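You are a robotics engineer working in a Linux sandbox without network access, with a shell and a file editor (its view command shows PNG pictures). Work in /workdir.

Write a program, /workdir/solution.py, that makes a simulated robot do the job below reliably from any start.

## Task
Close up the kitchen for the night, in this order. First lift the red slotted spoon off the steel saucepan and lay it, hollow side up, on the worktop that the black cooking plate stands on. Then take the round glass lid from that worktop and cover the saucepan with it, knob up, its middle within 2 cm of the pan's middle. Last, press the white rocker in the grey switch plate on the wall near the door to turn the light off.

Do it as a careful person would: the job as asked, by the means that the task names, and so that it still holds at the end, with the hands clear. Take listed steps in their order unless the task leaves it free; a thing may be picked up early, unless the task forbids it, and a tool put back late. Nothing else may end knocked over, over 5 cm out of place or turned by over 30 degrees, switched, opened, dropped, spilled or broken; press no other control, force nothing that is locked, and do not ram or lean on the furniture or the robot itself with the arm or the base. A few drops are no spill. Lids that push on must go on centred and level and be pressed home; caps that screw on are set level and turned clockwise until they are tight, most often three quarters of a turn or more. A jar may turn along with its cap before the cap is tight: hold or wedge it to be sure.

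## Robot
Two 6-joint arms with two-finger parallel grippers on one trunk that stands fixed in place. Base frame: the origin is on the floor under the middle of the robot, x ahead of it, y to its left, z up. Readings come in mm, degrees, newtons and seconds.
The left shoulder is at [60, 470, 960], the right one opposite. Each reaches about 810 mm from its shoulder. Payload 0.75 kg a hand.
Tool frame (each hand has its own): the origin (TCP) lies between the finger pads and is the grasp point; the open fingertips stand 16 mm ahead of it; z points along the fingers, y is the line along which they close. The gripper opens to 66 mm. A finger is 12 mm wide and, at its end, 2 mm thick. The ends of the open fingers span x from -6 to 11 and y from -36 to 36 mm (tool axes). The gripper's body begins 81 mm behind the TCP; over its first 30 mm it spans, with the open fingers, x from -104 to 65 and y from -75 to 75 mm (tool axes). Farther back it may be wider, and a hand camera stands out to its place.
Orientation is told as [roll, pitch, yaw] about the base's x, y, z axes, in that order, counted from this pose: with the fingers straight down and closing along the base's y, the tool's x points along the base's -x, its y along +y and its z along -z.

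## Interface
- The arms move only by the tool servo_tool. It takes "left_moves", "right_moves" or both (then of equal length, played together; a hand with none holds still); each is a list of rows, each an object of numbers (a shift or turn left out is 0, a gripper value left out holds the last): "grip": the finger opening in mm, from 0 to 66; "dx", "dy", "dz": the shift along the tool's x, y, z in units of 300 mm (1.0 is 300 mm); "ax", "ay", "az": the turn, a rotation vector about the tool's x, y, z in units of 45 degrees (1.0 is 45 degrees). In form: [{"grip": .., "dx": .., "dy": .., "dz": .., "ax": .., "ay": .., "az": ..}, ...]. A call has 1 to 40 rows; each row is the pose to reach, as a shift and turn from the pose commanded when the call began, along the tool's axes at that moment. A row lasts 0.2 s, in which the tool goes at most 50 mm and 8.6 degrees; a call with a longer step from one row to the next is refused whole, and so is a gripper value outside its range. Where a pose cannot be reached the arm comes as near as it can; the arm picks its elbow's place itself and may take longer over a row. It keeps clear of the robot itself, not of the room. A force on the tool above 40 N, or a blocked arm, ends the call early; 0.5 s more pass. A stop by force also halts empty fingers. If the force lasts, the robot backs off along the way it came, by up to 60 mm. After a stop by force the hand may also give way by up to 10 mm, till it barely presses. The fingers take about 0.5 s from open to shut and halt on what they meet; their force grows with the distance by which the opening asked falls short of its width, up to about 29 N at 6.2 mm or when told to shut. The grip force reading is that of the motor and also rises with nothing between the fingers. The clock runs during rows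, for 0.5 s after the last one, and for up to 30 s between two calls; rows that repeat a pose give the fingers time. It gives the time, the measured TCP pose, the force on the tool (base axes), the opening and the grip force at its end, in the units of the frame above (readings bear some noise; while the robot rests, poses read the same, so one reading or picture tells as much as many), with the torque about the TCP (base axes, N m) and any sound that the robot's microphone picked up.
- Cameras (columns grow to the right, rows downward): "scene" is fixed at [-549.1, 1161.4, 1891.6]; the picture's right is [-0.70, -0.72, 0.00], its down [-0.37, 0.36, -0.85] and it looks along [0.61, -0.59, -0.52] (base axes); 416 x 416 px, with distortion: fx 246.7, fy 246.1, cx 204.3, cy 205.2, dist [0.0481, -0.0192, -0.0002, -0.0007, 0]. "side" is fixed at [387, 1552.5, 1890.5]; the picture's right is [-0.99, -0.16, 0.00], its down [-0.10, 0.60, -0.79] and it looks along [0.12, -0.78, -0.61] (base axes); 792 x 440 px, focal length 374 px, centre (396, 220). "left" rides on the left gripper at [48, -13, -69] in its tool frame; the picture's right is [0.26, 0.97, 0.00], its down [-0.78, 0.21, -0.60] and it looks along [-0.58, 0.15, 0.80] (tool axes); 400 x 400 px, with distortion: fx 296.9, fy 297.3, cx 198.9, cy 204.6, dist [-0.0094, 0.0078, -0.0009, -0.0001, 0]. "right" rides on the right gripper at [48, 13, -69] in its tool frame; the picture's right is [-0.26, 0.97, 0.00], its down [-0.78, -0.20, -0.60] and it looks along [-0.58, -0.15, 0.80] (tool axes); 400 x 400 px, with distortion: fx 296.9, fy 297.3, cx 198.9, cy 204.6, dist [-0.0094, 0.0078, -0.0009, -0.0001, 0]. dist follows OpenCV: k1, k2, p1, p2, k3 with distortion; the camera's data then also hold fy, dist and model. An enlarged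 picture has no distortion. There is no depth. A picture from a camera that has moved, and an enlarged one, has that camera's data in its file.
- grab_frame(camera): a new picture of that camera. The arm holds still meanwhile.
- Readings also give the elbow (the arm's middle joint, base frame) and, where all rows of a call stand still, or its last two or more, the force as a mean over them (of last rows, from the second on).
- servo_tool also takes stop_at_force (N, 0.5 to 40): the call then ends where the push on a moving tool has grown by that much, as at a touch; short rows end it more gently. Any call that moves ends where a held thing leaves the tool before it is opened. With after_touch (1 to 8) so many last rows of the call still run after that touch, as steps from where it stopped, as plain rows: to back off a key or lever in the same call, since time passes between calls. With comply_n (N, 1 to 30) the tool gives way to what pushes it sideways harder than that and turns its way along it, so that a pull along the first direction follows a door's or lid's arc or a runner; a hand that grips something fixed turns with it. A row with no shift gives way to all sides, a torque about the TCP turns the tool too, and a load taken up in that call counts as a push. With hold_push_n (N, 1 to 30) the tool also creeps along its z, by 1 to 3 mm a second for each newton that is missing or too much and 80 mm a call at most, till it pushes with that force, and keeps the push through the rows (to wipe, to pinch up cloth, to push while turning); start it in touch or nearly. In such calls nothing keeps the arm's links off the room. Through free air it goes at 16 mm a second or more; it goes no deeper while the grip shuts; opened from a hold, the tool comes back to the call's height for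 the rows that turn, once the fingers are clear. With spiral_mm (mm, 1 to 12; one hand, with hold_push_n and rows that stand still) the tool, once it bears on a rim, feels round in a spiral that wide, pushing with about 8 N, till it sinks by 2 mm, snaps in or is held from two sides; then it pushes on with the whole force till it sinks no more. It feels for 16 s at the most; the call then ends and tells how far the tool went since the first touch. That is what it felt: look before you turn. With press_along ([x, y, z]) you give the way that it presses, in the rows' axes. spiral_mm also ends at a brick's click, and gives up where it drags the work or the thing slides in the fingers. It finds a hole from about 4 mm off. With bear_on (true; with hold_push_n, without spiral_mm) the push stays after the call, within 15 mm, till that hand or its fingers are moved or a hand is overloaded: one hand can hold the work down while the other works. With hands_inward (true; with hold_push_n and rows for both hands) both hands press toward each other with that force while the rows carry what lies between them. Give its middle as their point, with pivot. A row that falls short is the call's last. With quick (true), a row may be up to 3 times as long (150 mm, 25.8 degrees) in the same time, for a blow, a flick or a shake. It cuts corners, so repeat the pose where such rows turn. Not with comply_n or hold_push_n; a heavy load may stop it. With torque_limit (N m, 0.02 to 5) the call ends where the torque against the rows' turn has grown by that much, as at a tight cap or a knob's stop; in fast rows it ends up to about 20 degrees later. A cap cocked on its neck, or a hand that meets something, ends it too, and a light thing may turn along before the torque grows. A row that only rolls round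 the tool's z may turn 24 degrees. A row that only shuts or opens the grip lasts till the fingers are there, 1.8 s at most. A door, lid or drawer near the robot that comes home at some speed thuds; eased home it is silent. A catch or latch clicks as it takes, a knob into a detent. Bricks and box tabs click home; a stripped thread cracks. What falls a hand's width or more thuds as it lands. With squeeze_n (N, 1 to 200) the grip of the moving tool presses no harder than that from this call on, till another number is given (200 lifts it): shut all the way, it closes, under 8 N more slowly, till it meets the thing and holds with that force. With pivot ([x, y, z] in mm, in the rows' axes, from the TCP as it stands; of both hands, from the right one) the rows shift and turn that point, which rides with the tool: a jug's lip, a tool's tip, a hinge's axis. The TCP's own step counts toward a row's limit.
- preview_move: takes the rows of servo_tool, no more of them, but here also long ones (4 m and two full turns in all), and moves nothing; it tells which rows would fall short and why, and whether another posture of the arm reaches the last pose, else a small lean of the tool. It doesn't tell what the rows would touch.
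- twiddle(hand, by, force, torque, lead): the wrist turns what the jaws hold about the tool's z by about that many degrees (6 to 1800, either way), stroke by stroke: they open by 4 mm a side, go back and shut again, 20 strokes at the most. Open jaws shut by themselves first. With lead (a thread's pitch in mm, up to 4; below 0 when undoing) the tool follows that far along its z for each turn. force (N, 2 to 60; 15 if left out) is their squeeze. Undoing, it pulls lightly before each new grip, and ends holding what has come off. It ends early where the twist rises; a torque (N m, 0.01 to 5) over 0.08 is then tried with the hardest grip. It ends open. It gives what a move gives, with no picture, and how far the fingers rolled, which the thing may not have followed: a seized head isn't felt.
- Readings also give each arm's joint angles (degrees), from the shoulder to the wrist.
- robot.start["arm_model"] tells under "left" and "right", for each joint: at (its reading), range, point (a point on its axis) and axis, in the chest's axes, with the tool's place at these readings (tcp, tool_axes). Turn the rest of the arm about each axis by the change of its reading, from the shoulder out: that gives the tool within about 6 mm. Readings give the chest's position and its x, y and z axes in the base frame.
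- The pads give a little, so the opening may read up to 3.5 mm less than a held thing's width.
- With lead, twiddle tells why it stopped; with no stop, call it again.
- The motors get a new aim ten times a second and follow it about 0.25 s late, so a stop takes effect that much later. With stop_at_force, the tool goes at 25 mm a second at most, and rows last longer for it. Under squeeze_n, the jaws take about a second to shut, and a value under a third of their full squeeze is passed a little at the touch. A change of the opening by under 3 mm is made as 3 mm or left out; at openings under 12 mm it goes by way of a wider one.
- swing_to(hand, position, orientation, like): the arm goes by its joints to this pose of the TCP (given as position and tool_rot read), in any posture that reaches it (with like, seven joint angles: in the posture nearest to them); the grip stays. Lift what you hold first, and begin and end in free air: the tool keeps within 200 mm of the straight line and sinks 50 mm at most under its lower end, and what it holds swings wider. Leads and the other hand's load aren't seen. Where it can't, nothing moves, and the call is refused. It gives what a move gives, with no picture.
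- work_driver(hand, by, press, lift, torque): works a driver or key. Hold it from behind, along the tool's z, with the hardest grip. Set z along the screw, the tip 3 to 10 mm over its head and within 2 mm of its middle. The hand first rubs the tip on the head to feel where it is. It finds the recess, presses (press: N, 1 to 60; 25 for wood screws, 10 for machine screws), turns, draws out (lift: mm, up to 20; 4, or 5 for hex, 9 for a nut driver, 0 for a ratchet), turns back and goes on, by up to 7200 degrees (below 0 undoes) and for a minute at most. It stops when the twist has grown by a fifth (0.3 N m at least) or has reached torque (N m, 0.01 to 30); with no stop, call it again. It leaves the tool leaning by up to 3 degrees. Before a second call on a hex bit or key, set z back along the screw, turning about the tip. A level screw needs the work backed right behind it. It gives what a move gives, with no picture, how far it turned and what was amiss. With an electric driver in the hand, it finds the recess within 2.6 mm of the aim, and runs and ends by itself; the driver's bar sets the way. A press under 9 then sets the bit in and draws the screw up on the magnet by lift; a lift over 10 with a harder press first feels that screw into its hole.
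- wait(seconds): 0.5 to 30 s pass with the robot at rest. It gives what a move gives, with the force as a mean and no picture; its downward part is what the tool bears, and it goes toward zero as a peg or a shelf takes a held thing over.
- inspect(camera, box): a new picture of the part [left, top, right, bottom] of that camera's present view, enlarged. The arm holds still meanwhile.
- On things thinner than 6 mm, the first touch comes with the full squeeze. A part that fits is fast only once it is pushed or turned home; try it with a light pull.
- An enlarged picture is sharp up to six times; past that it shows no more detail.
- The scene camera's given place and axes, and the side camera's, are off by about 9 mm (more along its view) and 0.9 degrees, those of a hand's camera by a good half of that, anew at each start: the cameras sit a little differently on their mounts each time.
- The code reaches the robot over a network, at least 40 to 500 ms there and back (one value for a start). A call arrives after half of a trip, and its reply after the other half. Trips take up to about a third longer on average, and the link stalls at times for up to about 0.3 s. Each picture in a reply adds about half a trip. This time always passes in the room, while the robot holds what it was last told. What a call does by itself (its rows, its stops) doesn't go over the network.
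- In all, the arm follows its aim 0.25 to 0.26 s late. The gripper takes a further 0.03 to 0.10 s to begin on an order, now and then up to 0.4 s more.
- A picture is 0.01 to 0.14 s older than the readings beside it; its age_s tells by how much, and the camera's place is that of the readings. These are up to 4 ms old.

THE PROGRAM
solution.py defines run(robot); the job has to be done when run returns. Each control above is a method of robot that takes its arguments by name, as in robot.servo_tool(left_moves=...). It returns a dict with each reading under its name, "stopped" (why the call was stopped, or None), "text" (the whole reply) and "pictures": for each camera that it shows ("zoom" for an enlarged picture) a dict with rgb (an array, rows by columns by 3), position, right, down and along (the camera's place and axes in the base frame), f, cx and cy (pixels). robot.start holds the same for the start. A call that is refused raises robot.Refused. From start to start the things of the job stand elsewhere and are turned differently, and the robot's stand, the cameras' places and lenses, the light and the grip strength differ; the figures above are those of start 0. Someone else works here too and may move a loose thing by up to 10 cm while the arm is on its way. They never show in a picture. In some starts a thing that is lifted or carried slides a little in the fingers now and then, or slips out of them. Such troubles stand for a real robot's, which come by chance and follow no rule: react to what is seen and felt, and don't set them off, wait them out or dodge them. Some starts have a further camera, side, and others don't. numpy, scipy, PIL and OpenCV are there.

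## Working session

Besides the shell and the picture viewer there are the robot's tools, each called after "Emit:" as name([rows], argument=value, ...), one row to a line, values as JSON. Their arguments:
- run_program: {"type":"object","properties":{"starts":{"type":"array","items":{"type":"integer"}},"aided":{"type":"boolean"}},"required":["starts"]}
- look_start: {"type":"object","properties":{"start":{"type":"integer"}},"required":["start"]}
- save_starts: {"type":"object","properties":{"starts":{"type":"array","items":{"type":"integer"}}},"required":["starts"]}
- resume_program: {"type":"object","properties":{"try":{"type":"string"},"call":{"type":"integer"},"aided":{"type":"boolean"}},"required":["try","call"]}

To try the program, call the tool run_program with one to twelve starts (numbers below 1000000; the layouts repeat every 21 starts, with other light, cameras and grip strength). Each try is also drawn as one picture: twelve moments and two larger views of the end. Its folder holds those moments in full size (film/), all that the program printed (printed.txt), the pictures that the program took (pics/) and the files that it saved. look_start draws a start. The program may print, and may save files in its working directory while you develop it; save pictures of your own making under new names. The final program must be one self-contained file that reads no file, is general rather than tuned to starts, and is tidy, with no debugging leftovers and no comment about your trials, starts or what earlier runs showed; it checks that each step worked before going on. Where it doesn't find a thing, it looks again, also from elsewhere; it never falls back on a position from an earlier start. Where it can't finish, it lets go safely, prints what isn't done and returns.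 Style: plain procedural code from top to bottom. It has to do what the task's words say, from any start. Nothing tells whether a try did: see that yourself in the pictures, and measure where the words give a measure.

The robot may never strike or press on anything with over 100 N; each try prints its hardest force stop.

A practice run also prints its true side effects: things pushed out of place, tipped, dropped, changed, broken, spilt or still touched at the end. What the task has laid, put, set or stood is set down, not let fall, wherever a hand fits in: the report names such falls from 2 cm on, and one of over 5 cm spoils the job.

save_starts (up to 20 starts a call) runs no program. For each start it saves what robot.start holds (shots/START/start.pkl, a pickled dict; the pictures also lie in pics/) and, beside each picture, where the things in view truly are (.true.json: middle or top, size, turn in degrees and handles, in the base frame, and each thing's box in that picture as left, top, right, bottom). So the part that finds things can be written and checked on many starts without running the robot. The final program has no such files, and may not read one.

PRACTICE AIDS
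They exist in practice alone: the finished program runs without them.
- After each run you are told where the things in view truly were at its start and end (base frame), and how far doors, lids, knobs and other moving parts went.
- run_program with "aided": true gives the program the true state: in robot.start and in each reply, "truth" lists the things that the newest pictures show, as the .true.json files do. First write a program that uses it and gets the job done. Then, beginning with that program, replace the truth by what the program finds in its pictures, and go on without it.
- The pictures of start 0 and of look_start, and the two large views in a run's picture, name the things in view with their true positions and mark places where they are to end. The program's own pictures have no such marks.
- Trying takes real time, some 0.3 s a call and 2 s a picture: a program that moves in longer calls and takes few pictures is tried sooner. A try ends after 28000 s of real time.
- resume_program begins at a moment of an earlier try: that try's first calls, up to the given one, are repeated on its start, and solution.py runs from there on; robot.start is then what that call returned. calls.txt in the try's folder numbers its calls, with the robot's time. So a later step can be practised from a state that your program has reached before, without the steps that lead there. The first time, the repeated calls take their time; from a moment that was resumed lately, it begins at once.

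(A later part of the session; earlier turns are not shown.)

```bash
cd /workdir; mkdir -p dev; cat > dev/summ.py <<'E'
import pickle,json,glob,os,sys
import numpy as np
for s in range(int(sys.argv[1]),int(sys.argv[2])):
    st=pickle.load(open(f'shots/{s}/start.pkl','rb'))
    th={}
    for f in glob.glob(f'shots/{s}/pics/*.true.json'):
        for t in json.load(open(f))['things']: th[t['name']]=t
    print('==',s,list(st['pictures']),'L',st['left_position'],'R',st['right_position'],'chest',st['chest position'],'scene',st['pictures']['scene']['position'],st['pictures']['scene']['f'],st['pictures']['scene']['rgb'].shape, st['pictures']['left']['f'])
    for n,t in sorted(th.items()):
        print('   ',n,{k:v for k,v in t.items() if k not in('name','box','moves','shut_open')})
E
python3 dev/summ.py 0 22 | cut -c1-230
```

```text
== 0 ['scene', 'right', 'left', 'side'] L [300.4, 469.8, 1158.3] R [300.6, -470.1, 1158.1] chest [0.0, 0.2, 960.1] scene [-549.1 1161.4 1891.6] 246.7 (416, 416, 3) 296.9
    induction plate {'centre': [623.0, 500.0, 942.0], 'size': [290.0, 340.0, 65.0], 'yaw': -90.0, 'tilt': 0, 'foot_top_z': [910.0, 975.0]}
    induction plate heat dial {'centre': [447.0, 420.0, 947.0], 'handles': [[448.0, 420.0, 947.0]], 'axis': [-0.98, 0.0, 0.22], 'pivot': [457.0, 420.0, 944.0], 'now': 210.0}
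    light switch rocker {'centre': [50.0, -635.0, 1243.0], 'handles': [[50.0, -635.0, 1223.0]], 'axis': [-1.0, 0.0, 0.0], 'pivot': [50.0, -636.0, 1243.0], 'now': 7.0}
    right sink unit worktop {'top': [638.0, 678.0, 910.0], 'size': [747.0, 596.0], 'yaw': -90.0}
    saucepan {'centre': [577.0, 456.0, 1024.0], 'size': [344.0, 178.0, 97.0], 'yaw': -180.0, 'tilt': 0, 'foot_top_z': [975.0, 1072.0], 'handles': [[468.0, 456.0, 1060.0]]}
    saucepan lid {'centre': [544.0, 987.0, 939.0], 'size': [180.0, 180.0, 58.0], 'yaw': 55.0, 'tilt': 0, 'foot_top_z': [910.0, 968.0], 'handles': [[544.0, 987.0, 962.0]]}
    slotted spoon {'centre': [642.0, 442.0, 1078.0], 'size': [324.0, 66.0, 23.0], 'yaw': 40.0, 'tilt': 1, 'foot_top_z': [1064.0, 1092.0], 'handles': [[563.0, 375.0, 1073.0]]}
== 1 ['scene', 'right', 'left', 'side'] L [300.5, 469.7, 1157.3] R [300.2, -470.3, 1158.3] chest [-0.0, 0.0, 960.0] scene [-1316.8  1238.6  2294. ] 362.8 (416, 416, 3) 296.9
    induction plate {'centre': [573.0, 500.0, 942.0], 'size': [290.0, 340.0, 65.0], 'yaw': -90.0, 'tilt': 0, 'foot_top_z': [910.0, 975.0]}
    induction plate heat dial {'centre': [397.0, 420.0, 947.0], 'handles': [[398.0, 420.0, 947.0]], 'axis': [-0.98, 0.0, 0.22], 'pivot': [407.0, 420.0, 944.0], 'now': 210.0}
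    light switch rocker {'centre': [0.0, -635.0, 1243.0], 'handles': [[0.0, -635.0, 1223.0]], 'axis': [-1.0, 0.0, 0.0], 'pivot': [0.0, -636.0, 1243.0], 'now': 7.0}
    right sink unit worktop {'top': [588.0, 678.0, 910.0], 'size': [747.0, 596.0], 'yaw': -90.0}
    saucepan {'centre': [601.0, 476.0, 1024.0], 'size': [344.0, 178.0, 97.0], 'yaw': -138.0, 'tilt': 0, 'foot_top_z': [975.0, 1072.0], 'handles': [[520.0, 403.0, 1060.0]]}
    saucepan lid {'centre': [489.0, 989.0, 939.0], 'size': [180.0, 180.0, 58.0], 'yaw': 8.0, 'tilt': 0, 'foot_top_z': [910.0, 968.0], 'handles': [[489.0, 989.0, 962.0]]}
    slotted spoon {'centre': [660.0, 509.0, 1078.0], 'size': [324.0, 66.0, 23.0], 'yaw': 82.0, 'tilt': 1, 'foot_top_z': [1064.0, 1092.0], 'handles': [[645.0, 406.0, 1073.0]]}
== 2 ['scene', 'right', 'left', 'side'] L [300.3, 470.6, 1157.7] R [300.9, -470.3, 1158.1] chest [0.0, -0.1, 960.1] scene [ -57.8 1185.1 2222.1] 272.2 (416, 416, 3) 296.9
    induction plate {'centre': [573.0, 500.0, 942.0], 'size': [290.0, 340.0, 65.0], 'yaw': -90.0, 'tilt': 0, 'foot_top_z': [910.0, 975.0]}
    induction plate heat dial {'centre': [397.0, 420.0, 947.0], 'handles': [[398.0, 420.0, 947.0]], 'axis': [-0.98, 0.0, 0.22], 'pivot': [407.0, 420.0, 944.0], 'now': 210.0}
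    light switch rocker {'centre': [0.0, -635.0, 1243.0], 'handles': [[0.0, -635.0, 1223.0]], 'axis': [-1.0, 0.0, 0.0], 'pivot': [0.0, -636.0, 1243.0], 'now': 7.0}
    right sink unit worktop {'top': [588.0, 678.0, 910.0], 'size': [747.0, 596.0], 'yaw': -90.0}
    saucepan {'centre': [530.0, 443.0, 1024.0], 'size': [344.0, 178.0, 97.0], 'yaw': 171.0, 'tilt': 0, 'foot_top_z': [975.0, 1072.0], 'handles': [[422.0, 459.0, 1060.0]]}
    saucepan lid {'centre': [489.0, 870.0, 939.0], 'size': [180.0, 180.0, 58.0], 'yaw': -93.0, 'tilt': 0, 'foot_top_z': [910.0, 968.0], 'handles': [[489.0, 870.0, 962.0]]}
    slotted spoon {'centre': [592.0, 418.0, 1078.0], 'size': [324.0, 66.0, 23.0], 'yaw': 31.0, 'tilt': 1, 'foot_top_z': [1064.0, 1092.0], 'handles': [[503.0, 364.0, 1073.0]]}
== 3 ['scene', 'right', 'left', 'side'] L [300.5, 469.7, 1158.7] R [300.3, -470.1, 1158.7] chest [-0.1, 0.1, 960.0] scene [ 811.1 1275.5 2067. ] 256.3 (416, 416, 3) 296.9
    induction plate {'centre': [623.0, 450.0, 942.0], 'size': [290.0, 340.0, 65.0], 'yaw': -90.0, 'tilt': 0, 'foot_top_z': [910.0, 975.0]}
    light switch rocker {'centre': [50.0, -685.0, 1243.0], 'handles': [[50.0, -685.0, 1223.0]], 'axis': [-1.0, 0.0, 0.0], 'pivot': [50.0, -686.0, 1243.0], 'now': 7.0}
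    right sink unit worktop {'top': [638.0, 628.0, 910.0], 'size': [747.0, 596.0], 'yaw': -90.0}
    saucepan {'centre': [579.0, 477.0, 1024.0], 'size': [344.0, 178.0, 97.0], 'yaw': -172.0, 'tilt': 0, 'foot_top_z': [975.0, 1072.0], 'handles': [[471.0, 463.0, 1060.0]]}
    saucepan lid {'centre': [552.0, 905.0, 939.0], 'size': [180.0, 180.0, 58.0], 'yaw': -23.0, 'tilt': 0, 'foot_top_z': [910.0, 968.0], 'handles': [[552.0, 905.0, 962.0]]}
    slotted spoon {'centre': [646.0, 471.0, 1078.0], 'size': [324.0, 66.0, 23.0], 'yaw': 48.0, 'tilt': 1, 'foot_top_z': [1064.0, 1092.0], 'handles': [[576.0, 394.0, 1073.0]]}
== 4 ['scene', 'right', 'left', 'side'] L [300.3, 470.1, 1157.9] R [300.2, -470.6, 1158.8] chest [0.0, 0.1, 960.0] scene [-901.2  966.  2316. ] 298.5 (416, 416, 3) 296.9
    induction plate {'centre': [573.0, 500.0, 942.0], 'size': [290.0, 340.0, 65.0], 'yaw': -90.0, 'tilt': 0, 'foot_top_z': [910.0, 975.0]}
    induction plate heat dial {'centre': [397.0, 420.0, 947.0], 'handles': [[398.0, 420.0, 947.0]], 'axis': [-0.98, 0.0, 0.22], 'pivot': [407.0, 420.0, 944.0], 'now': 210.0}
    light switch rocker {'centre': [0.0, -635.0, 1243.0], 'handles': [[0.0, -635.0, 1223.0]], 'axis': [-1.0, 0.0, 0.0], 'pivot': [0.0, -636.0, 1243.0], 'now': 7.0}
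    right sink unit worktop {'top': [588.0, 678.0, 910.0], 'size': [747.0, 596.0], 'yaw': -90.0}
    saucepan {'centre': [592.0, 444.0, 1024.0], 'size': [344.0, 178.0, 97.0], 'yaw': -15.0, 'tilt': 0, 'foot_top_z': [975.0, 1072.0], 'handles': [[697.0, 415.0, 1060.0]]}
    saucepan lid {'centre': [485.0, 988.0, 939.0], 'size': [180.0, 180.0, 58.0], 'yaw': 100.0, 'tilt': 0, 'foot_top_z': [910.0, 968.0], 'handles': [[485.0, 988.0, 962.0]]}
    slotted spoon {'centre': [533.0, 475.0, 1078.0], 'size': [324.0, 66.0, 23.0], 'yaw': -155.0, 'tilt': 1, 'foot_top_z': [1064.0, 1092.0], 'handles': [[627.0, 519.0, 1073.0]]}
== 5 ['scene', 'right', 'left', 'side'] L [300.7, 469.8, 1158.2] R [300.2, -470.4, 1158.5] chest [-0.1, 0.2, 960.0] scene [ 445.7 1289.9 2072.8] 305.8 (416, 416, 3) 296.9
    induction plate {'centre': [573.0, 400.0, 942.0], 'size': [290.0, 340.0, 65.0], 'yaw': -90.0, 'tilt': 0, 'foot_top_z': [910.0, 975.0]}
    induction plate heat dial {'centre': [397.0, 320.0, 947.0], 'handles': [[398.0, 320.0, 947.0]], 'axis': [-0.98, 0.0, 0.22], 'pivot': [407.0, 320.0, 944.0], 'now': 210.0}
    light switch rocker {'centre': [0.0, -735.0, 1243.0], 'handles': [[0.0, -735.0, 1223.0]], 'axis': [-1.0, 0.0, 0.0], 'pivot': [0.0, -736.0, 1243.0], 'now': 7.0}
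    right sink unit worktop {'top': [588.0, 578.0, 910.0], 'size': [747.0, 596.0], 'yaw': -90.0}
    saucepan {'centre': [536.0, 359.0, 1024.0], 'size': [344.0, 178.0, 97.0], 'yaw': -175.0, 'tilt': 0, 'foot_top_z': [975.0, 1072.0], 'handles': [[427.0, 349.0, 1060.0]]}
    saucepan lid {'centre': [421.0, 812.0, 939.0], 'size': [180.0, 180.0, 58.0], 'yaw': 144.0, 'tilt': 0, 'foot_top_z': [910.0, 968.0], 'handles': [[421.0, 812.0, 962.0]]}
    slotted spoon {'centre': [602.0, 350.0, 1078.0], 'size': [324.0, 66.0, 23.0], 'yaw': 45.0, 'tilt': 1, 'foot_top_z': [1064.0, 1092.0], 'handles': [[529.0, 276.0, 1073.0]]}
    top sink unit drawer {'centre': [525.0, 521.0, 787.0], 'handles': [[280.0, 521.0, 805.0]], 'axis': [-1.0, 0.0, 0.0], 'now': 0.0}
== 6 ['scene', 'right', 'left', 'side'] L [300.3, 470.3, 1158.6] R [300.4, -470.0, 1158.7] chest [-0.0, -0.0, 960.2] scene [ 433.1 1345.6 2132. ] 302.0 (416, 416, 3) 296.9
    induction plate {'centre': [573.0, 500.0, 942.0], 'size': [290.0, 340.0, 65.0], 'yaw': -90.0, 'tilt': 0, 'foot_top_z': [910.0, 975.0]}
    induction plate heat dial {'centre': [397.0, 420.0, 947.0], 'handles': [[398.0, 420.0, 947.0]], 'axis': [-0.98, 0.0, 0.22], 'pivot': [407.0, 420.0, 944.0], 'now': 210.0}
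    light switch rocker {'centre': [0.0, -635.0, 1243.0], 'handles': [[0.0, -635.0, 1223.0]], 'axis': [-1.0, 0.0, 0.0], 'pivot': [0.0, -636.0, 1243.0], 'now': 7.0}
    right sink unit worktop {'top': [588.0, 678.0, 910.0], 'size': [747.0, 596.0], 'yaw': -90.0}
    saucepan {'centre': [523.0, 507.0, 1024.0], 'size': [344.0, 178.0, 97.0], 'yaw': 110.0, 'tilt': 0, 'foot_top_z': [975.0, 1072.0], 'handles': [[485.0, 610.0, 1060.0]]}
    saucepan lid {'centre': [492.0, 965.0, 939.0], 'size': [180.0, 180.0, 58.0], 'yaw': -76.0, 'tilt': 0, 'foot_top_z': [910.0, 968.0], 'handles': [[492.0, 965.0, 962.0]]}
    slotted spoon {'centre': [531.0, 441.0, 1078.0], 'size': [324.0, 66.0, 23.0], 'yaw': -30.0, 'tilt': 1, 'foot_top_z': [1064.0, 1092.0], 'handles': [[441.0, 493.0, 1073.0]]}
== 7 ['scene', 'right', 'left', 'side'] L [300.1, 469.5, 1158.3] R [300.1, -470.4, 1158.6] chest [-0.1, 0.1, 960.2] scene [-719.6  420.1 2203. ] 234.0 (416, 416, 3) 296.9
    induction plate {'centre': [573.0, 500.0, 942.0], 'size': [290.0, 340.0, 65.0], 'yaw': -90.0, 'tilt': 0, 'foot_top_z': [910.0, 975.0]}
    induction plate heat dial {'centre': [397.0, 420.0, 947.0], 'handles': [[398.0, 420.0, 947.0]], 'axis': [-0.98, 0.0, 0.22], 'pivot': [407.0, 420.0, 944.0], 'now': 210.0}
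    light switch rocker {'centre': [0.0, -635.0, 1243.0], 'handles': [[0.0, -635.0, 1223.0]], 'axis': [-1.0, 0.0, 0.0], 'pivot': [0.0, -636.0, 1243.0], 'now': 7.0}
    right sink unit worktop {'top': [588.0, 678.0, 910.0], 'size': [747.0, 596.0], 'yaw': -90.0}
    saucepan {'centre': [561.0, 473.0, 1024.0], 'size': [344.0, 178.0, 97.0], 'yaw': -69.0, 'tilt': 0, 'foot_top_z': [975.0, 1072.0], 'handles': [[601.0, 371.0, 1060.0]]}
    saucepan lid {'centre': [512.0, 773.0, 939.0], 'size': [180.0, 180.0, 58.0], 'yaw': 101.0, 'tilt': 0, 'foot_top_z': [910.0, 968.0], 'handles': [[512.0, 773.0, 962.0]]}
    slotted spoon {'centre': [551.0, 539.0, 1078.0], 'size': [324.0, 66.0, 23.0], 'yaw': 151.0, 'tilt': 1, 'foot_top_z': [1064.0, 1092.0], 'handles': [[643.0, 489.0, 1073.0]]}
== 8 ['scene', 'right', 'left', 'side'] L [300.4, 470.1, 1157.9] R [300.6, -470.1, 1158.3] chest [0.0, 0.1, 960.0] scene [  59.  1595.7 2314.7] 370.1 (416, 416, 3) 296.9
    induction plate {'centre': [673.0, 500.0, 942.0], 'size': [290.0, 340.0, 65.0], 'yaw': -90.0, 'tilt': 0, 'foot_top_z': [910.0, 975.0]}
    induction plate heat dial {'centre': [497.0, 420.0, 947.0], 'handles': [[498.0, 420.0, 947.0]], 'axis': [-0.98, 0.0, 0.22], 'pivot': [507.0, 420.0, 944.0], 'now': 210.0}
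    light switch rocker {'centre': [100.0, -635.0, 1243.0], 'handles': [[100.0, -635.0, 1223.0]], 'axis': [-1.0, 0.0, 0.0], 'pivot': [100.0, -636.0, 1243.0], 'now': 7.0}
    right sink unit worktop {'top': [688.0, 678.0, 910.0], 'size': [747.0, 596.0], 'yaw': -90.0}
    saucepan {'centre': [697.0, 477.0, 1024.0], 'size': [344.0, 178.0, 97.0], 'yaw': -71.0, 'tilt': 0, 'foot_top_z': [975.0, 1072.0], 'handles': [[732.0, 374.0, 1060.0]]}
    saucepan lid {'centre': [565.0, 934.0, 939.0], 'size': [180.0, 180.0, 58.0], 'yaw': -5.0, 'tilt': 0, 'foot_top_z': [910.0, 968.0], 'handles': [[565.0, 934.0, 962.0]]}
    slotted spoon {'centre': [690.0, 544.0, 1078.0], 'size': [324.0, 66.0, 23.0], 'yaw': 149.0, 'tilt': 1, 'foot_top_z': [1064.0, 1092.0], 'handles': [[779.0, 490.0, 1073.0]]}
== 9 ['scene', 'right', 'left', 'side'] L [300.4, 470.4, 1158.0] R [300.5, -470.6, 1158.3] chest [-0.0, -0.2, 960.0] scene [-359.8  733.7 2336.4] 244.9 (416, 416, 3) 296.9
    induction plate {'centre': [573.0, 400.0, 942.0], 'size': [290.0, 340.0, 65.0], 'yaw': -90.0, 'tilt': 0, 'foot_top_z': [910.0, 975.0]}
    induction plate heat dial {'centre': [397.0, 320.0, 947.0], 'handles': [[398.0, 320.0, 947.0]], 'axis': [-0.98, 0.0, 0.22], 'pivot': [407.0, 320.0, 944.0], 'now': 210.0}
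    light switch rocker {'centre': [0.0, -735.0, 1243.0], 'handles': [[0.0, -735.0, 1223.0]], 'axis': [-1.0, 0.0, 0.0], 'pivot': [0.0, -736.0, 1243.0], 'now': 7.0}
    right sink unit worktop {'top': [588.0, 578.0, 910.0], 'size': [747.0, 596.0], 'yaw': -90.0}
    saucepan {'centre': [529.0, 408.0, 1024.0], 'size': [344.0, 178.0, 97.0], 'yaw': 135.0, 'tilt': 0, 'foot_top_z': [975.0, 1072.0], 'handles': [[451.0, 485.0, 1060.0]]}
    saucepan lid {'centre': [452.0, 838.0, 939.0], 'size': [180.0, 180.0, 58.0], 'yaw': -169.0, 'tilt': 0, 'foot_top_z': [910.0, 968.0], 'handles': [[452.0, 838.0, 962.0]]}
    slotted spoon {'centre': [565.0, 352.0, 1078.0], 'size': [324.0, 66.0, 23.0], 'yaw': -5.0, 'tilt': 1, 'foot_top_z': [1064.0, 1092.0], 'handles': [[461.0, 360.0, 1073.0]]}
    top sink unit drawer {'centre': [525.0, 521.0, 787.0], 'handles': [[280.0, 521.0, 805.0]], 'axis': [-1.0, 0.0, 0.0], 'now': 0.0}
== 10 ['scene', 'right', 'left', 'side'] L [300.2, 469.8, 1158.3] R [300.3, -470.0, 1157.9] chest [0.0, -0.1, 959.9] scene [ 309.5 1132.4 2330.6] 295.4 (416, 416, 3) 296.9
    induction plate {'centre': [573.0, 450.0, 942.0], 'size': [290.0, 340.0, 65.0], 'yaw': -90.0, 'tilt': 0, 'foot_top_z': [910.0, 975.0]}
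    induction plate heat dial {'centre': [397.0, 370.0, 947.0], 'handles': [[398.0, 370.0, 947.0]], 'axis': [-0.98, 0.0, 0.22], 'pivot': [407.0, 370.0, 944.0], 'now': 210.0}
    light switch rocker {'centre': [0.0, -685.0, 1243.0], 'handles': [[0.0, -685.0, 1223.0]], 'axis': [-1.0, 0.0, 0.0], 'pivot': [0.0, -686.0, 1243.0], 'now': 7.0}
    right sink unit worktop {'top': [588.0, 628.0, 910.0], 'size': [747.0, 596.0], 'yaw': -90.0}
    saucepan {'centre': [529.0, 437.0, 1024.0], 'size': [344.0, 178.0, 97.0], 'yaw': 135.0, 'tilt': 0, 'foot_top_z': [975.0, 1072.0], 'handles': [[452.0, 514.0, 1060.0]]}
    saucepan lid {'centre': [389.0, 942.0, 939.0], 'size': [180.0, 180.0, 58.0], 'yaw': -77.0, 'tilt': 0, 'foot_top_z': [910.0, 968.0], 'handles': [[389.0, 942.0, 962.0]]}
    slotted spoon {'centre': [565.0, 380.0, 1078.0], 'size': [324.0, 66.0, 23.0], 'yaw': -5.0, 'tilt': 1, 'foot_top_z': [1064.0, 1092.0], 'handles': [[461.0, 389.0, 1073.0]]}
    top sink unit drawer {'centre': [525.0, 571.0, 787.0], 'handles': [[280.0, 571.0, 805.0]], 'axis': [-1.0, 0.0, 0.0], 'now': 0.0}
== 11 ['scene', 'right', 'left', 'side'] L [300.5, 469.6, 1158.6] R [300.8, -469.9, 1158.3] chest [-0.2, 0.1, 959.9] scene [-1069.3  1423.5  2323.6] 368.0 (416, 416, 3) 296.9
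    induction plate {'centre': [573.0, 400.0, 942.0], 'size': [290.0, 340.0, 65.0], 'yaw': -90.0, 'tilt': 0, 'foot_top_z': [910.0, 975.0]}
    induction plate heat dial {'centre': [397.0, 320.0, 947.0], 'handles': [[398.0, 320.0, 947.0]], 'axis': [-0.98, 0.0, 0.22], 'pivot': [407.0, 320.0, 944.0], 'now': 210.0}
    light switch rocker {'centre': [0.0, -735.0, 1243.0], 'handles': [[0.0, -735.0, 1223.0]], 'axis': [-1.0, 0.0, 0.0], 'pivot': [0.0, -736.0, 1243.0], 'now': 7.0}
    right sink unit worktop {'top': [588.0, 578.0, 910.0], 'size': [747.0, 596.0], 'yaw': -90.0}
    saucepan {'centre': [543.0, 424.0, 1024.0], 'size': [344.0, 178.0, 97.0], 'yaw': -171.0, 'tilt': 0, 'foot_top_z': [975.0, 1072.0], 'handles': [[435.0, 408.0, 1060.0]]}
    saucepan lid {'centre': [392.0, 730.0, 939.0], 'size': [180.0, 180.0, 58.0], 'yaw': 10.0, 'tilt': 0, 'foot_top_z': [910.0, 968.0], 'handles': [[392.0, 730.0, 962.0]]}
    slotted spoon {'centre': [609.0, 419.0, 1078.0], 'size': [324.0, 66.0, 23.0], 'yaw': 49.0, 'tilt': 1, 'foot_top_z': [1064.0, 1092.0], 'handles': [[541.0, 341.0, 1073.0]]}
    top sink unit drawer {'centre': [525.0, 521.0, 787.0], 'handles': [[280.0, 521.0, 805.0]], 'axis': [-1.0, 0.0, 0.0], 'now': 0.0}
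== 12 ['scene', 'right', 'left', 'side'] L [300.4, 470.4, 1158.2] R [300.6, -470.0, 1158.8] chest [0.1, -0.0, 960.0] scene [-508.   613.8 2301.5] 238.3 (416, 416, 3) 296.9
    induction plate {'centre': [573.0, 400.0, 942.0], 'size': [290.0, 340.0, 65.0], 'yaw': -90.0, 'tilt': 0, 'foot_top_z': [910.0, 975.0]}
    induction plate heat dial {'centre': [397.0, 320.0, 947.0], 'handles': [[398.0, 320.0, 947.0]], 'axis': [-0.98, 0.0, 0.22], 'pivot': [407.0, 320.0, 944.0], 'now': 210.0}
    light switch rocker {'centre': [0.0, -735.0, 1243.0], 'handles': [[0.0, -735.0, 1223.0]], 'axis': [-1.0, 0.0, 0.0], 'pivot': [0.0, -736.0, 1243.0], 'now': 7.0}
    right sink unit worktop {'top': [588.0, 578.0, 910.0], 'size': [747.0, 596.0], 'yaw': -90.0}
    saucepan {'centre': [551.0, 361.0, 1024.0], 'size': [344.0, 178.0, 97.0], 'yaw': -152.0, 'tilt': 0, 'foot_top_z': [975.0, 1072.0], 'handles': [[454.0, 310.0, 1060.0]]}
    saucepan lid {'centre': [528.0, 798.0, 939.0], 'size': [180.0, 180.0, 58.0], 'yaw': -159.0, 'tilt': 0, 'foot_top_z': [910.0, 968.0], 'handles': [[528.0, 798.0, 962.0]]}
    slotted spoon {'centre': [616.0, 378.0, 1078.0], 'size': [324.0, 66.0, 23.0], 'yaw': 68.0, 'tilt': 1, 'foot_top_z': [1064.0, 1092.0], 'handles': [[576.0, 282.0, 1073.0]]}
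    top sink unit drawer {'centre': [525.0, 521.0, 787.0], 'handles': [[280.0, 521.0, 805.0]], 'axis': [-1.0, 0.0, 0.0], 'now': 0.0}
== 13 ['scene', 'right', 'left', 'side'] L [300.4, 470.0, 1158.2] R [300.3, -470.2, 1158.4] chest [-0.1, -0.1, 960.0] scene [-918.9  913.5 2316. ] 296.7 (416, 416, 3) 296.9
    induction plate {'centre': [573.0, 500.0, 942.0], 'size': [290.0, 340.0, 65.0], 'yaw': -90.0, 'tilt': 0, 'foot_top_z': [910.0, 975.0]}
    induction plate heat dial {'centre': [397.0, 420.0, 947.0], 'handles': [[398.0, 420.0, 947.0]], 'axis': [-0.98, 0.0, 0.22], 'pivot': [407.0, 420.0, 944.0], 'now': 210.0}
    light switch rocker {'centre': [0.0, -635.0, 1243.0], 'handles': [[0.0, -635.0, 1223.0]], 'axis': [-1.0, 0.0, 0.0], 'pivot': [0.0, -636.0, 1243.0], 'now': 7.0}
    right sink unit worktop {'top': [588.0, 678.0, 910.0], 'size': [747.0, 596.0], 'yaw': -90.0}
    saucepan {'centre': [535.0, 435.0, 1024.0], 'size': [344.0, 178.0, 97.0], 'yaw': -165.0, 'tilt': 0, 'foot_top_z': [975.0, 1072.0], 'handles': [[429.0, 406.0, 1060.0]]}
    saucepan lid {'centre': [481.0, 874.0, 939.0], 'size': [180.0, 180.0, 58.0], 'yaw': -71.0, 'tilt': 0, 'foot_top_z': [910.0, 968.0], 'handles': [[481.0, 874.0, 962.0]]}
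    slotted spoon {'centre': [602.0, 438.0, 1078.0], 'size': [324.0, 66.0, 23.0], 'yaw': 55.0, 'tilt': 1, 'foot_top_z': [1064.0, 1092.0], 'handles': [[542.0, 352.0, 1073.0]]}
== 14 ['scene', 'right', 'left', 'side'] L [300.0, 469.8, 1158.1] R [300.6, -469.6, 1158.7] chest [0.1, -0.2, 960.0] scene [ 251.5 1200.4 2181.4] 322.7 (416, 416, 3) 296.9
    induction plate {'centre': [573.0, 400.0, 942.0], 'size': [290.0, 340.0, 65.0], 'yaw': -90.0, 'tilt': 0, 'foot_top_z': [910.0, 975.0]}
    induction plate heat dial {'centre': [397.0, 320.0, 947.0], 'handles': [[398.0, 320.0, 947.0]], 'axis': [-0.98, 0.0, 0.22], 'pivot': [407.0, 320.0, 944.0], 'now': 210.0}
    light switch rocker {'centre': [0.0, -735.0, 1243.0], 'handles': [[0.0, -735.0, 1223.0]], 'axis': [-1.0, 0.0, 0.0], 'pivot': [0.0, -736.0, 1243.0], 'now': 7.0}
    right sink unit worktop {'top': [588.0, 578.0, 910.0], 'size': [747.0, 596.0], 'yaw': -90.0}
    saucepan {'centre': [541.0, 397.0, 1024.0], 'size': [344.0, 178.0, 97.0], 'yaw': -145.0, 'tilt': 0, 'foot_top_z': [975.0, 1072.0], 'handles': [[452.0, 333.0, 1060.0]]}
    saucepan lid {'centre': [531.0, 857.0, 939.0], 'size': [180.0, 180.0, 58.0], 'yaw': -13.0, 'tilt': 0, 'foot_top_z': [910.0, 968.0], 'handles': [[531.0, 857.0, 962.0]]}
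    slotted spoon {'centre': [603.0, 422.0, 1078.0], 'size': [324.0, 66.0, 23.0], 'yaw': 75.0, 'tilt': 1, 'foot_top_z': [1064.0, 1092.0], 'handles': [[577.0, 322.0, 1073.0]]}
    top sink unit drawer {'centre': [525.0, 521.0, 787.0], 'handles': [[280.0, 521.0, 805.0]], 'axis': [-1.0, 0.0, 0.0], 'now': 0.0}
== 15 ['scene', 'right', 'left', 'side'] L [300.5, 470.5, 1157.9] R [300.7, -470.2, 1158.6] chest [0.0, -0.0, 959.9] scene [-1013.9   862.3  2269.9] 300.1 (416, 416, 3) 296.9
    induction plate {'centre': [573.0, 500.0, 942.0], 'size': [290.0, 340.0, 65.0], 'yaw': -90.0, 'tilt': 0, 'foot_top_z': [910.0, 975.0]}
    induction plate heat dial {'centre': [397.0, 420.0, 947.0], 'handles': [[398.0, 420.0, 947.0]], 'axis': [-0.98, 0.0, 0.22], 'pivot': [407.0, 420.0, 944.0], 'now': 210.0}
    light switch rocker {'centre': [0.0, -635.0, 1243.0], 'handles': [[0.0, -635.0, 1223.0]], 'axis': [-1.0, 0.0, 0.0], 'pivot': [0.0, -636.0, 1243.0], 'now': 7.0}
    right sink unit worktop {'top': [588.0, 678.0, 910.0], 'size': [747.0, 596.0], 'yaw': -90.0}
    saucepan {'centre': [538.0, 471.0, 1024.0], 'size': [344.0, 178.0, 97.0], 'yaw': -151.0, 'tilt': 0, 'foot_top_z': [975.0, 1072.0], 'handles': [[443.0, 418.0, 1060.0]]}
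    saucepan lid {'centre': [394.0, 937.0, 939.0], 'size': [180.0, 180.0, 58.0], 'yaw': 163.0, 'tilt': 0, 'foot_top_z': [910.0, 968.0], 'handles': [[394.0, 937.0, 962.0]]}
    slotted spoon {'centre': [603.0, 489.0, 1078.0], 'size': [324.0, 66.0, 23.0], 'yaw': 69.0, 'tilt': 1, 'foot_top_z': [1064.0, 1092.0], 'handles': [[565.0, 392.0, 1073.0]]}
== 16 ['scene', 'right', 'left', 'side'] L [300.0, 469.6, 1158.2] R [300.2, -470.6, 1158.6] chest [0.0, 0.1, 960.2] scene [   6.  1093.1 2270.2] 272.6 (416, 416, 3) 296.9
    induction plate {'centre': [623.0, 450.0, 942.0], 'size': [290.0, 340.0, 65.0], 'yaw': -90.0, 'tilt': 0, 'foot_top_z': [910.0, 975.0]}
    induction plate heat dial {'centre': [447.0, 370.0, 947.0], 'handles': [[448.0, 370.0, 947.0]], 'axis': [-0.98, 0.0, 0.22], 'pivot': [457.0, 370.0, 944.0], 'now': 210.0}
    light switch rocker {'centre': [50.0, -685.0, 1243.0], 'handles': [[50.0, -685.0, 1223.0]], 'axis': [-1.0, 0.0, 0.0], 'pivot': [50.0, -686.0, 1243.0], 'now': 7.0}
    right sink unit worktop {'top': [638.0, 628.0, 910.0], 'size': [747.0, 596.0], 'yaw': -90.0}
    saucepan {'centre': [595.0, 446.0, 1024.0], 'size': [344.0, 178.0, 97.0], 'yaw': 150.0, 'tilt': 0, 'foot_top_z': [975.0, 1072.0], 'handles': [[500.0, 500.0, 1060.0]]}
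    saucepan lid {'centre': [494.0, 841.0, 939.0], 'size': [180.0, 180.0, 58.0], 'yaw': 14.0, 'tilt': 0, 'foot_top_z': [910.0, 968.0], 'handles': [[494.0, 841.0, 962.0]]}
    slotted spoon {'centre': [644.0, 401.0, 1078.0], 'size': [324.0, 66.0, 23.0], 'yaw': 10.0, 'tilt': 1, 'foot_top_z': [1064.0, 1092.0], 'handles': [[542.0, 382.0, 1073.0]]}
== 17 ['scene', 'right', 'left', 'side'] L [300.3, 470.2, 1157.5] R [300.7, -470.0, 1158.2] chest [0.1, -0.1, 960.1] scene [-180.9  885.2 2301.3] 252.9 (416, 416, 3) 296.9
    induction plate {'centre': [673.0, 400.0, 942.0], 'size': [290.0, 340.0, 65.0], 'yaw': -90.0, 'tilt': 0, 'foot_top_z': [910.0, 975.0]}
    induction plate heat dial {'centre': [497.0, 320.0, 947.0], 'handles': [[498.0, 320.0, 947.0]], 'axis': [-0.98, 0.0, 0.22], 'pivot': [507.0, 320.0, 944.0], 'now': 210.0}
    light switch rocker {'centre': [100.0, -735.0, 1243.0], 'handles': [[100.0, -735.0, 1223.0]], 'axis': [-1.0, 0.0, 0.0], 'pivot': [100.0, -736.0, 1243.0], 'now': 7.0}
    right sink unit worktop {'top': [688.0, 578.0, 910.0], 'size': [747.0, 596.0], 'yaw': -90.0}
    saucepan {'centre': [623.0, 371.0, 1024.0], 'size': [344.0, 178.0, 97.0], 'yaw': -178.0, 'tilt': 0, 'foot_top_z': [975.0, 1072.0], 'handles': [[514.0, 367.0, 1060.0]]}
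    saucepan lid {'centre': [508.0, 883.0, 939.0], 'size': [180.0, 180.0, 58.0], 'yaw': 27.0, 'tilt': 0, 'foot_top_z': [910.0, 968.0], 'handles': [[508.0, 883.0, 962.0]]}
    slotted spoon {'centre': [688.0, 358.0, 1078.0], 'size': [324.0, 66.0, 23.0], 'yaw': 42.0, 'tilt': 1, 'foot_top_z': [1064.0, 1092.0], 'handles': [[611.0, 288.0, 1073.0]]}
== 18 ['scene', 'right', 'left', 'side'] L [300.1, 470.1, 1157.9] R [300.3, -469.6, 1158.2] chest [-0.0, 0.1, 960.1] scene [-289.   946.8 2302.6] 250.9 (416, 416, 3) 296.9
    induction plate {'centre': [573.0, 500.0, 942.0], 'size': [290.0, 340.0, 65.0], 'yaw': -90.0, 'tilt': 0, 'foot_top_z': [910.0, 975.0]}
    induction plate heat dial {'centre': [397.0, 420.0, 947.0], 'handles': [[398.0, 420.0, 947.0]], 'axis': [-0.98, 0.0, 0.22], 'pivot': [407.0, 420.0, 944.0], 'now': 210.0}
    light switch rocker {'centre': [0.0, -635.0, 1243.0], 'handles': [[0.0, -635.0, 1223.0]], 'axis': [-1.0, 0.0, 0.0], 'pivot': [0.0, -636.0, 1243.0], 'now': 7.0}
    right sink unit worktop {'top': [588.0, 678.0, 910.0], 'size': [747.0, 596.0], 'yaw': -90.0}
    saucepan {'centre': [546.0, 510.0, 1024.0], 'size': [344.0, 178.0, 97.0], 'yaw': 72.0, 'tilt': 0, 'foot_top_z': [975.0, 1072.0], 'handles': [[580.0, 614.0, 1060.0]]}
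    saucepan lid {'centre': [474.0, 806.0, 939.0], 'size': [180.0, 180.0, 58.0], 'yaw': 83.0, 'tilt': 0, 'foot_top_z': [910.0, 968.0], 'handles': [[474.0, 806.0, 962.0]]}
    slotted spoon {'centre': [511.0, 453.0, 1078.0], 'size': [324.0, 66.0, 23.0], 'yaw': -68.0, 'tilt': 1, 'foot_top_z': [1064.0, 1092.0], 'handles': [[473.0, 549.0, 1073.0]]}
== 19 ['scene', 'right', 'left', 'side'] L [300.9, 470.1, 1158.3] R [300.5, -469.7, 1158.1] chest [0.1, 0.2, 960.0] scene [ 519.6 1208.6 2258.9] 270.6 (416, 416, 3) 296.9
    induction plate {'centre': [573.0, 500.0, 942.0], 'size': [290.0, 340.0, 65.0], 'yaw': -90.0, 'tilt': 0, 'foot_top_z': [910.0, 975.0]}
    induction plate heat dial {'centre': [397.0, 420.0, 947.0], 'handles': [[398.0, 420.0, 947.0]], 'axis': [-0.98, 0.0, 0.22], 'pivot': [407.0, 420.0, 944.0], 'now': 210.0}
    light switch rocker {'centre': [0.0, -635.0, 1243.0], 'handles': [[0.0, -635.0, 1223.0]], 'axis': [-1.0, 0.0, 0.0], 'pivot': [0.0, -636.0, 1243.0], 'now': 7.0}
    right sink unit worktop {'top': [588.0, 678.0, 910.0], 'size': [747.0, 596.0], 'yaw': -90.0}
    saucepan {'centre': [560.0, 473.0, 1024.0], 'size': [344.0, 178.0, 97.0], 'yaw': -128.0, 'tilt': 0, 'foot_top_z': [975.0, 1072.0], 'handles': [[494.0, 386.0, 1060.0]]}
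    saucepan lid {'centre': [466.0, 843.0, 939.0], 'size': [180.0, 180.0, 58.0], 'yaw': 149.0, 'tilt': 0, 'foot_top_z': [910.0, 968.0], 'handles': [[466.0, 843.0, 962.0]]}
    slotted spoon {'centre': [612.0, 516.0, 1078.0], 'size': [324.0, 66.0, 23.0], 'yaw': 93.0, 'tilt': 1, 'foot_top_z': [1064.0, 1092.0], 'handles': [[617.0, 412.0, 1073.0]]}
== 20 ['scene', 'right', 'left', 'side'] L [300.4, 470.2, 1158.4] R [300.5, -470.3, 1158.3] chest [0.1, -0.1, 959.9] scene [-978.7  786.4 2314.5] 336.5 (416, 416, 3) 296.9
    induction plate {'centre': [573.0, 500.0, 942.0], 'size': [290.0, 340.0, 65.0], 'yaw': -90.0, 'tilt': 0, 'foot_top_z': [910.0, 975.0]}
    induction plate heat dial {'centre': [397.0, 420.0, 947.0], 'handles': [[398.0, 420.0, 947.0]], 'axis': [-0.98, 0.0, 0.22], 'pivot': [407.0, 420.0, 944.0], 'now': 210.0}
    light switch rocker {'centre': [0.0, -635.0, 1243.0], 'handles': [[0.0, -635.0, 1223.0]], 'axis': [-1.0, 0.0, 0.0], 'pivot': [0.0, -636.0, 1243.0], 'now': 7.0}
    right sink unit worktop {'top': [588.0, 678.0, 910.0], 'size': [747.0, 596.0], 'yaw': -90.0}
    saucepan {'centre': [540.0, 466.0, 1024.0], 'size': [344.0, 178.0, 97.0], 'yaw': -86.0, 'tilt': 0, 'foot_top_z': [975.0, 1072.0], 'handles': [[548.0, 357.0, 1060.0]]}
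    saucepan lid {'centre': [431.0, 863.0, 939.0], 'size': [180.0, 180.0, 58.0], 'yaw': -162.0, 'tilt': 0, 'foot_top_z': [910.0, 968.0], 'handles': [[431.0, 863.0, 962.0]]}
    slotted spoon {'centre': [550.0, 532.0, 1078.0], 'size': [324.0, 66.0, 23.0], 'yaw': 134.0, 'tilt': 1, 'foot_top_z': [1064.0, 1092.0], 'handles': [[623.0, 458.0, 1073.0]]}
== 21 ['scene', 'right', 'left', 'side'] L [300.5, 469.8, 1158.2] R [300.5, -470.1, 1158.2] chest [-0.1, 0.0, 959.9] scene [ 694.5 1253.5 2236.7] 266.3 (416, 416, 3) 296.9
    induction plate {'centre': [623.0, 500.0, 942.0], 'size': [290.0, 340.0, 65.0], 'yaw': -90.0, 'tilt': 0, 'foot_top_z': [910.0, 975.0]}
    induction plate heat dial {'centre': [447.0, 420.0, 947.0], 'handles': [[448.0, 420.0, 947.0]], 'axis': [-0.98, 0.0, 0.22], 'pivot': [457.0, 420.0, 944.0], 'now': 210.0}
    light switch rocker {'centre': [50.0, -635.0, 1243.0], 'handles': [[50.0, -635.0, 1223.0]], 'axis': [-1.0, 0.0, 0.0], 'pivot': [50.0, -636.0, 1243.0], 'now': 7.0}
    right sink unit worktop {'top': [638.0, 678.0, 910.0], 'size': [747.0, 596.0], 'yaw': -90.0}
    saucepan {'centre': [577.0, 456.0, 1024.0], 'size': [344.0, 178.0, 97.0], 'yaw': -180.0, 'tilt': 0, 'foot_top_z': [975.0, 1072.0], 'handles': [[468.0, 456.0, 1060.0]]}
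    saucepan lid {'centre': [544.0, 987.0, 939.0], 'size': [180.0, 180.0, 58.0], 'yaw': 55.0, 'tilt': 0, 'foot_top_z': [910.0, 968.0], 'handles': [[544.0, 987.0, 962.0]]}
    slotted spoon {'centre': [642.0, 442.0, 1078.0], 'size': [324.0, 66.0, 23.0], 'yaw': 40.0, 'tilt': 1, 'foot_top_z': [1064.0, 1092.0], 'handles': [[563.0, 375.0, 1073.0]]}
```

```bash
cd /workdir; cat > dev/mont.py <<'E'
import sys
from PIL import Image, ImageDraw
def mont(files,out,cols=4,size=None,labels=None):
    ims=[Image.open(f).convert('RGB') if isinstance(f,str) else Image.fromarray(f) for f in files]
    if size: ims=[i.resize((size,int(size*i.height/i.width)),Image.LANCZOS) for i in ims]
    w=max(i.width for i in ims);h=max(i.height for i in ims)
    rows=(len(ims)+cols-1)//cols
    M=Image.new('RGB',(w*cols,h*rows))
    for k,i in enumerate(ims):
        d=ImageDraw.Draw(i); d.text((3,3),labels[k] if labels else (files[k][-28:] if isinstance(files[k],str) else str(k)),fill=(255,255,0))
        M.paste(i,((k%cols)*w,(k//cols)*h))
    M.save(out)
if __name__=='__main__':
    mont(sys.argv[4:],sys.argv[1],int(sys.argv[2]),int(sys.argv[3]) or None)
E
python3 dev/mont.py /tmp/a.png 4 0 $(for s in $(seq 0 11); do echo shots/$s/pics/000_scene.png; done)
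python3 dev/mont.py /tmp/b.png 4 0 $(for s in $(seq 12 23); do echo shots/$s/pics/000_scene.png; done)
python3 dev/mont.py /tmp/c.png 4 0 $(for s in $(seq 0 11); do echo shots/$s/pics/000_left.png; done)
python3 dev/summ.py 21 40 | grep ==
```

```text
== 21 ['scene', 'right', 'left', 'side'] L [300.5, 469.8, 1158.2] R [300.5, -470.1, 1158.2] chest [-0.1, 0.0, 959.9] scene [ 694.5 1253.5 2236.7] 266.3 (416, 416, 3) 296.9
== 22 ['scene', 'right', 'left', 'side'] L [300.6, 469.7, 1157.4] R [300.4, -470.3, 1158.3] chest [0.0, 0.2, 959.9] scene [ 126.8 1304.1 2181.8] 306.2 (416, 416, 3) 296.9
== 23 ['scene', 'right', 'left', 'side'] L [300.4, 470.5, 1157.8] R [300.6, -470.5, 1158.2] chest [0.1, -0.0, 960.1] scene [ 288.3 1441.  1998. ] 333.3 (416, 416, 3) 296.9
== 24 ['scene', 'right', 'left', 'side'] L [300.2, 469.7, 1158.5] R [300.4, -470.1, 1158.7] chest [0.1, 0.0, 960.1] scene [ 449.3 1199.4 2242. ] 295.8 (416, 416, 3) 296.9
== 25 ['scene', 'right', 'left', 'side'] L [300.1, 470.0, 1157.9] R [300.2, -470.9, 1158.7] chest [0.0, -0.0, 959.9] scene [ 270.4 1502.1 1934. ] 337.2 (416, 416, 3) 296.9
== 26 ['scene', 'right', 'left', 'side'] L [300.3, 469.8, 1158.1] R [300.4, -470.6, 1158.4] chest [0.1, 0.0, 959.9] scene [  58.  1253.3 2086.2] 286.3 (416, 416, 3) 296.9
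== 27 ['scene', 'right', 'left', 'side'] L [300.3, 470.4, 1158.3] R [300.4, -470.0, 1158.6] chest [0.0, -0.2, 960.0] scene [  79.5 1439.3 1967. ] 290.0 (416, 416, 3) 296.9
== 28 ['scene', 'right', 'left', 'side'] L [300.5, 469.5, 1158.4] R [300.1, -470.3, 1158.5] chest [-0.0, 0.0, 960.1] scene [-756.   376.2 2172.9] 235.0 (416, 416, 3) 296.9
== 29 ['scene', 'right', 'left', 'side'] L [300.3, 470.1, 1157.9] R [300.5, -470.3, 1158.0] chest [0.0, -0.0, 960.1] scene [ 269.3 1156.5 2308.6] 314.4 (416, 416, 3) 296.9
== 30 ['scene', 'right', 'left', 'side'] L [300.4, 470.6, 1158.0] R [300.7, -470.7, 1158.5] chest [-0.0, -0.2, 959.9] scene [-622.4  463.5 2261.8] 232.4 (416, 416, 3) 296.9
== 31 ['scene', 'right', 'left', 'side'] L [300.2, 470.1, 1158.2] R [300.3, -469.9, 1158.0] chest [-0.0, 0.0, 960.1] scene [-320.8  990.6 2247.8] 253.5 (416, 416, 3) 296.9
== 32 ['scene', 'right', 'left', 'side'] L [300.4, 469.7, 1158.5] R [300.6, -470.0, 1158.4] chest [-0.1, 0.1, 960.0] scene [-612.6  434.8 2282.2] 234.0 (416, 416, 3) 296.9
== 33 ['scene', 'right', 'left', 'side'] L [300.4, 470.2, 1158.1] R [300.4, -469.8, 1158.7] chest [-0.0, 0.0, 960.0] scene [-856.  1673.6 2251. ] 380.3 (416, 416, 3) 296.9
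== 34 ['scene', 'right', 'left', 'side'] L [300.4, 469.8, 1158.2] R [300.3, -470.2, 1158.4] chest [-0.0, 0.0, 960.0] scene [ 492.  1298.5 2172.8] 284.6 (416, 416, 3) 296.9
== 35 ['scene', 'right', 'left', 'side'] L [300.1, 469.6, 1157.9] R [300.5, -469.5, 1158.6] chest [-0.1, -0.0, 959.9] scene [-455.4  697.8 2287.8] 239.5 (416, 416, 3) 296.9
== 36 ['scene', 'right', 'left', 'side'] L [300.2, 470.2, 1157.6] R [300.7, -470.2, 1158.7] chest [-0.0, 0.1, 959.8] scene [-1013.6   747.   2336.3] 301.2 (416, 416, 3) 296.9
== 37 ['scene', 'right', 'left', 'side'] L [300.1, 469.9, 1158.0] R [300.4, -470.4, 1158.6] chest [0.0, 0.0, 960.0] scene [ 318.4 1422.4 1954.4] 326.8 (416, 416, 3) 296.9
== 38 ['scene', 'right', 'left', 'side'] L [300.4, 470.3, 1157.4] R [300.7, -469.8, 1158.3] chest [-0.1, 0.0, 960.0] scene [ 333.5 1558.5 2325.5] 402.5 (416, 416, 3) 296.9
== 39 ['scene', 'right', 'left', 'side'] L [300.3, 470.0, 1158.1] R [300.3, -469.4, 1158.1] chest [-0.0, 0.1, 960.0] scene [ 644.8 1107.7 2319.8] 248.2 (416, 416, 3) 296.9
```

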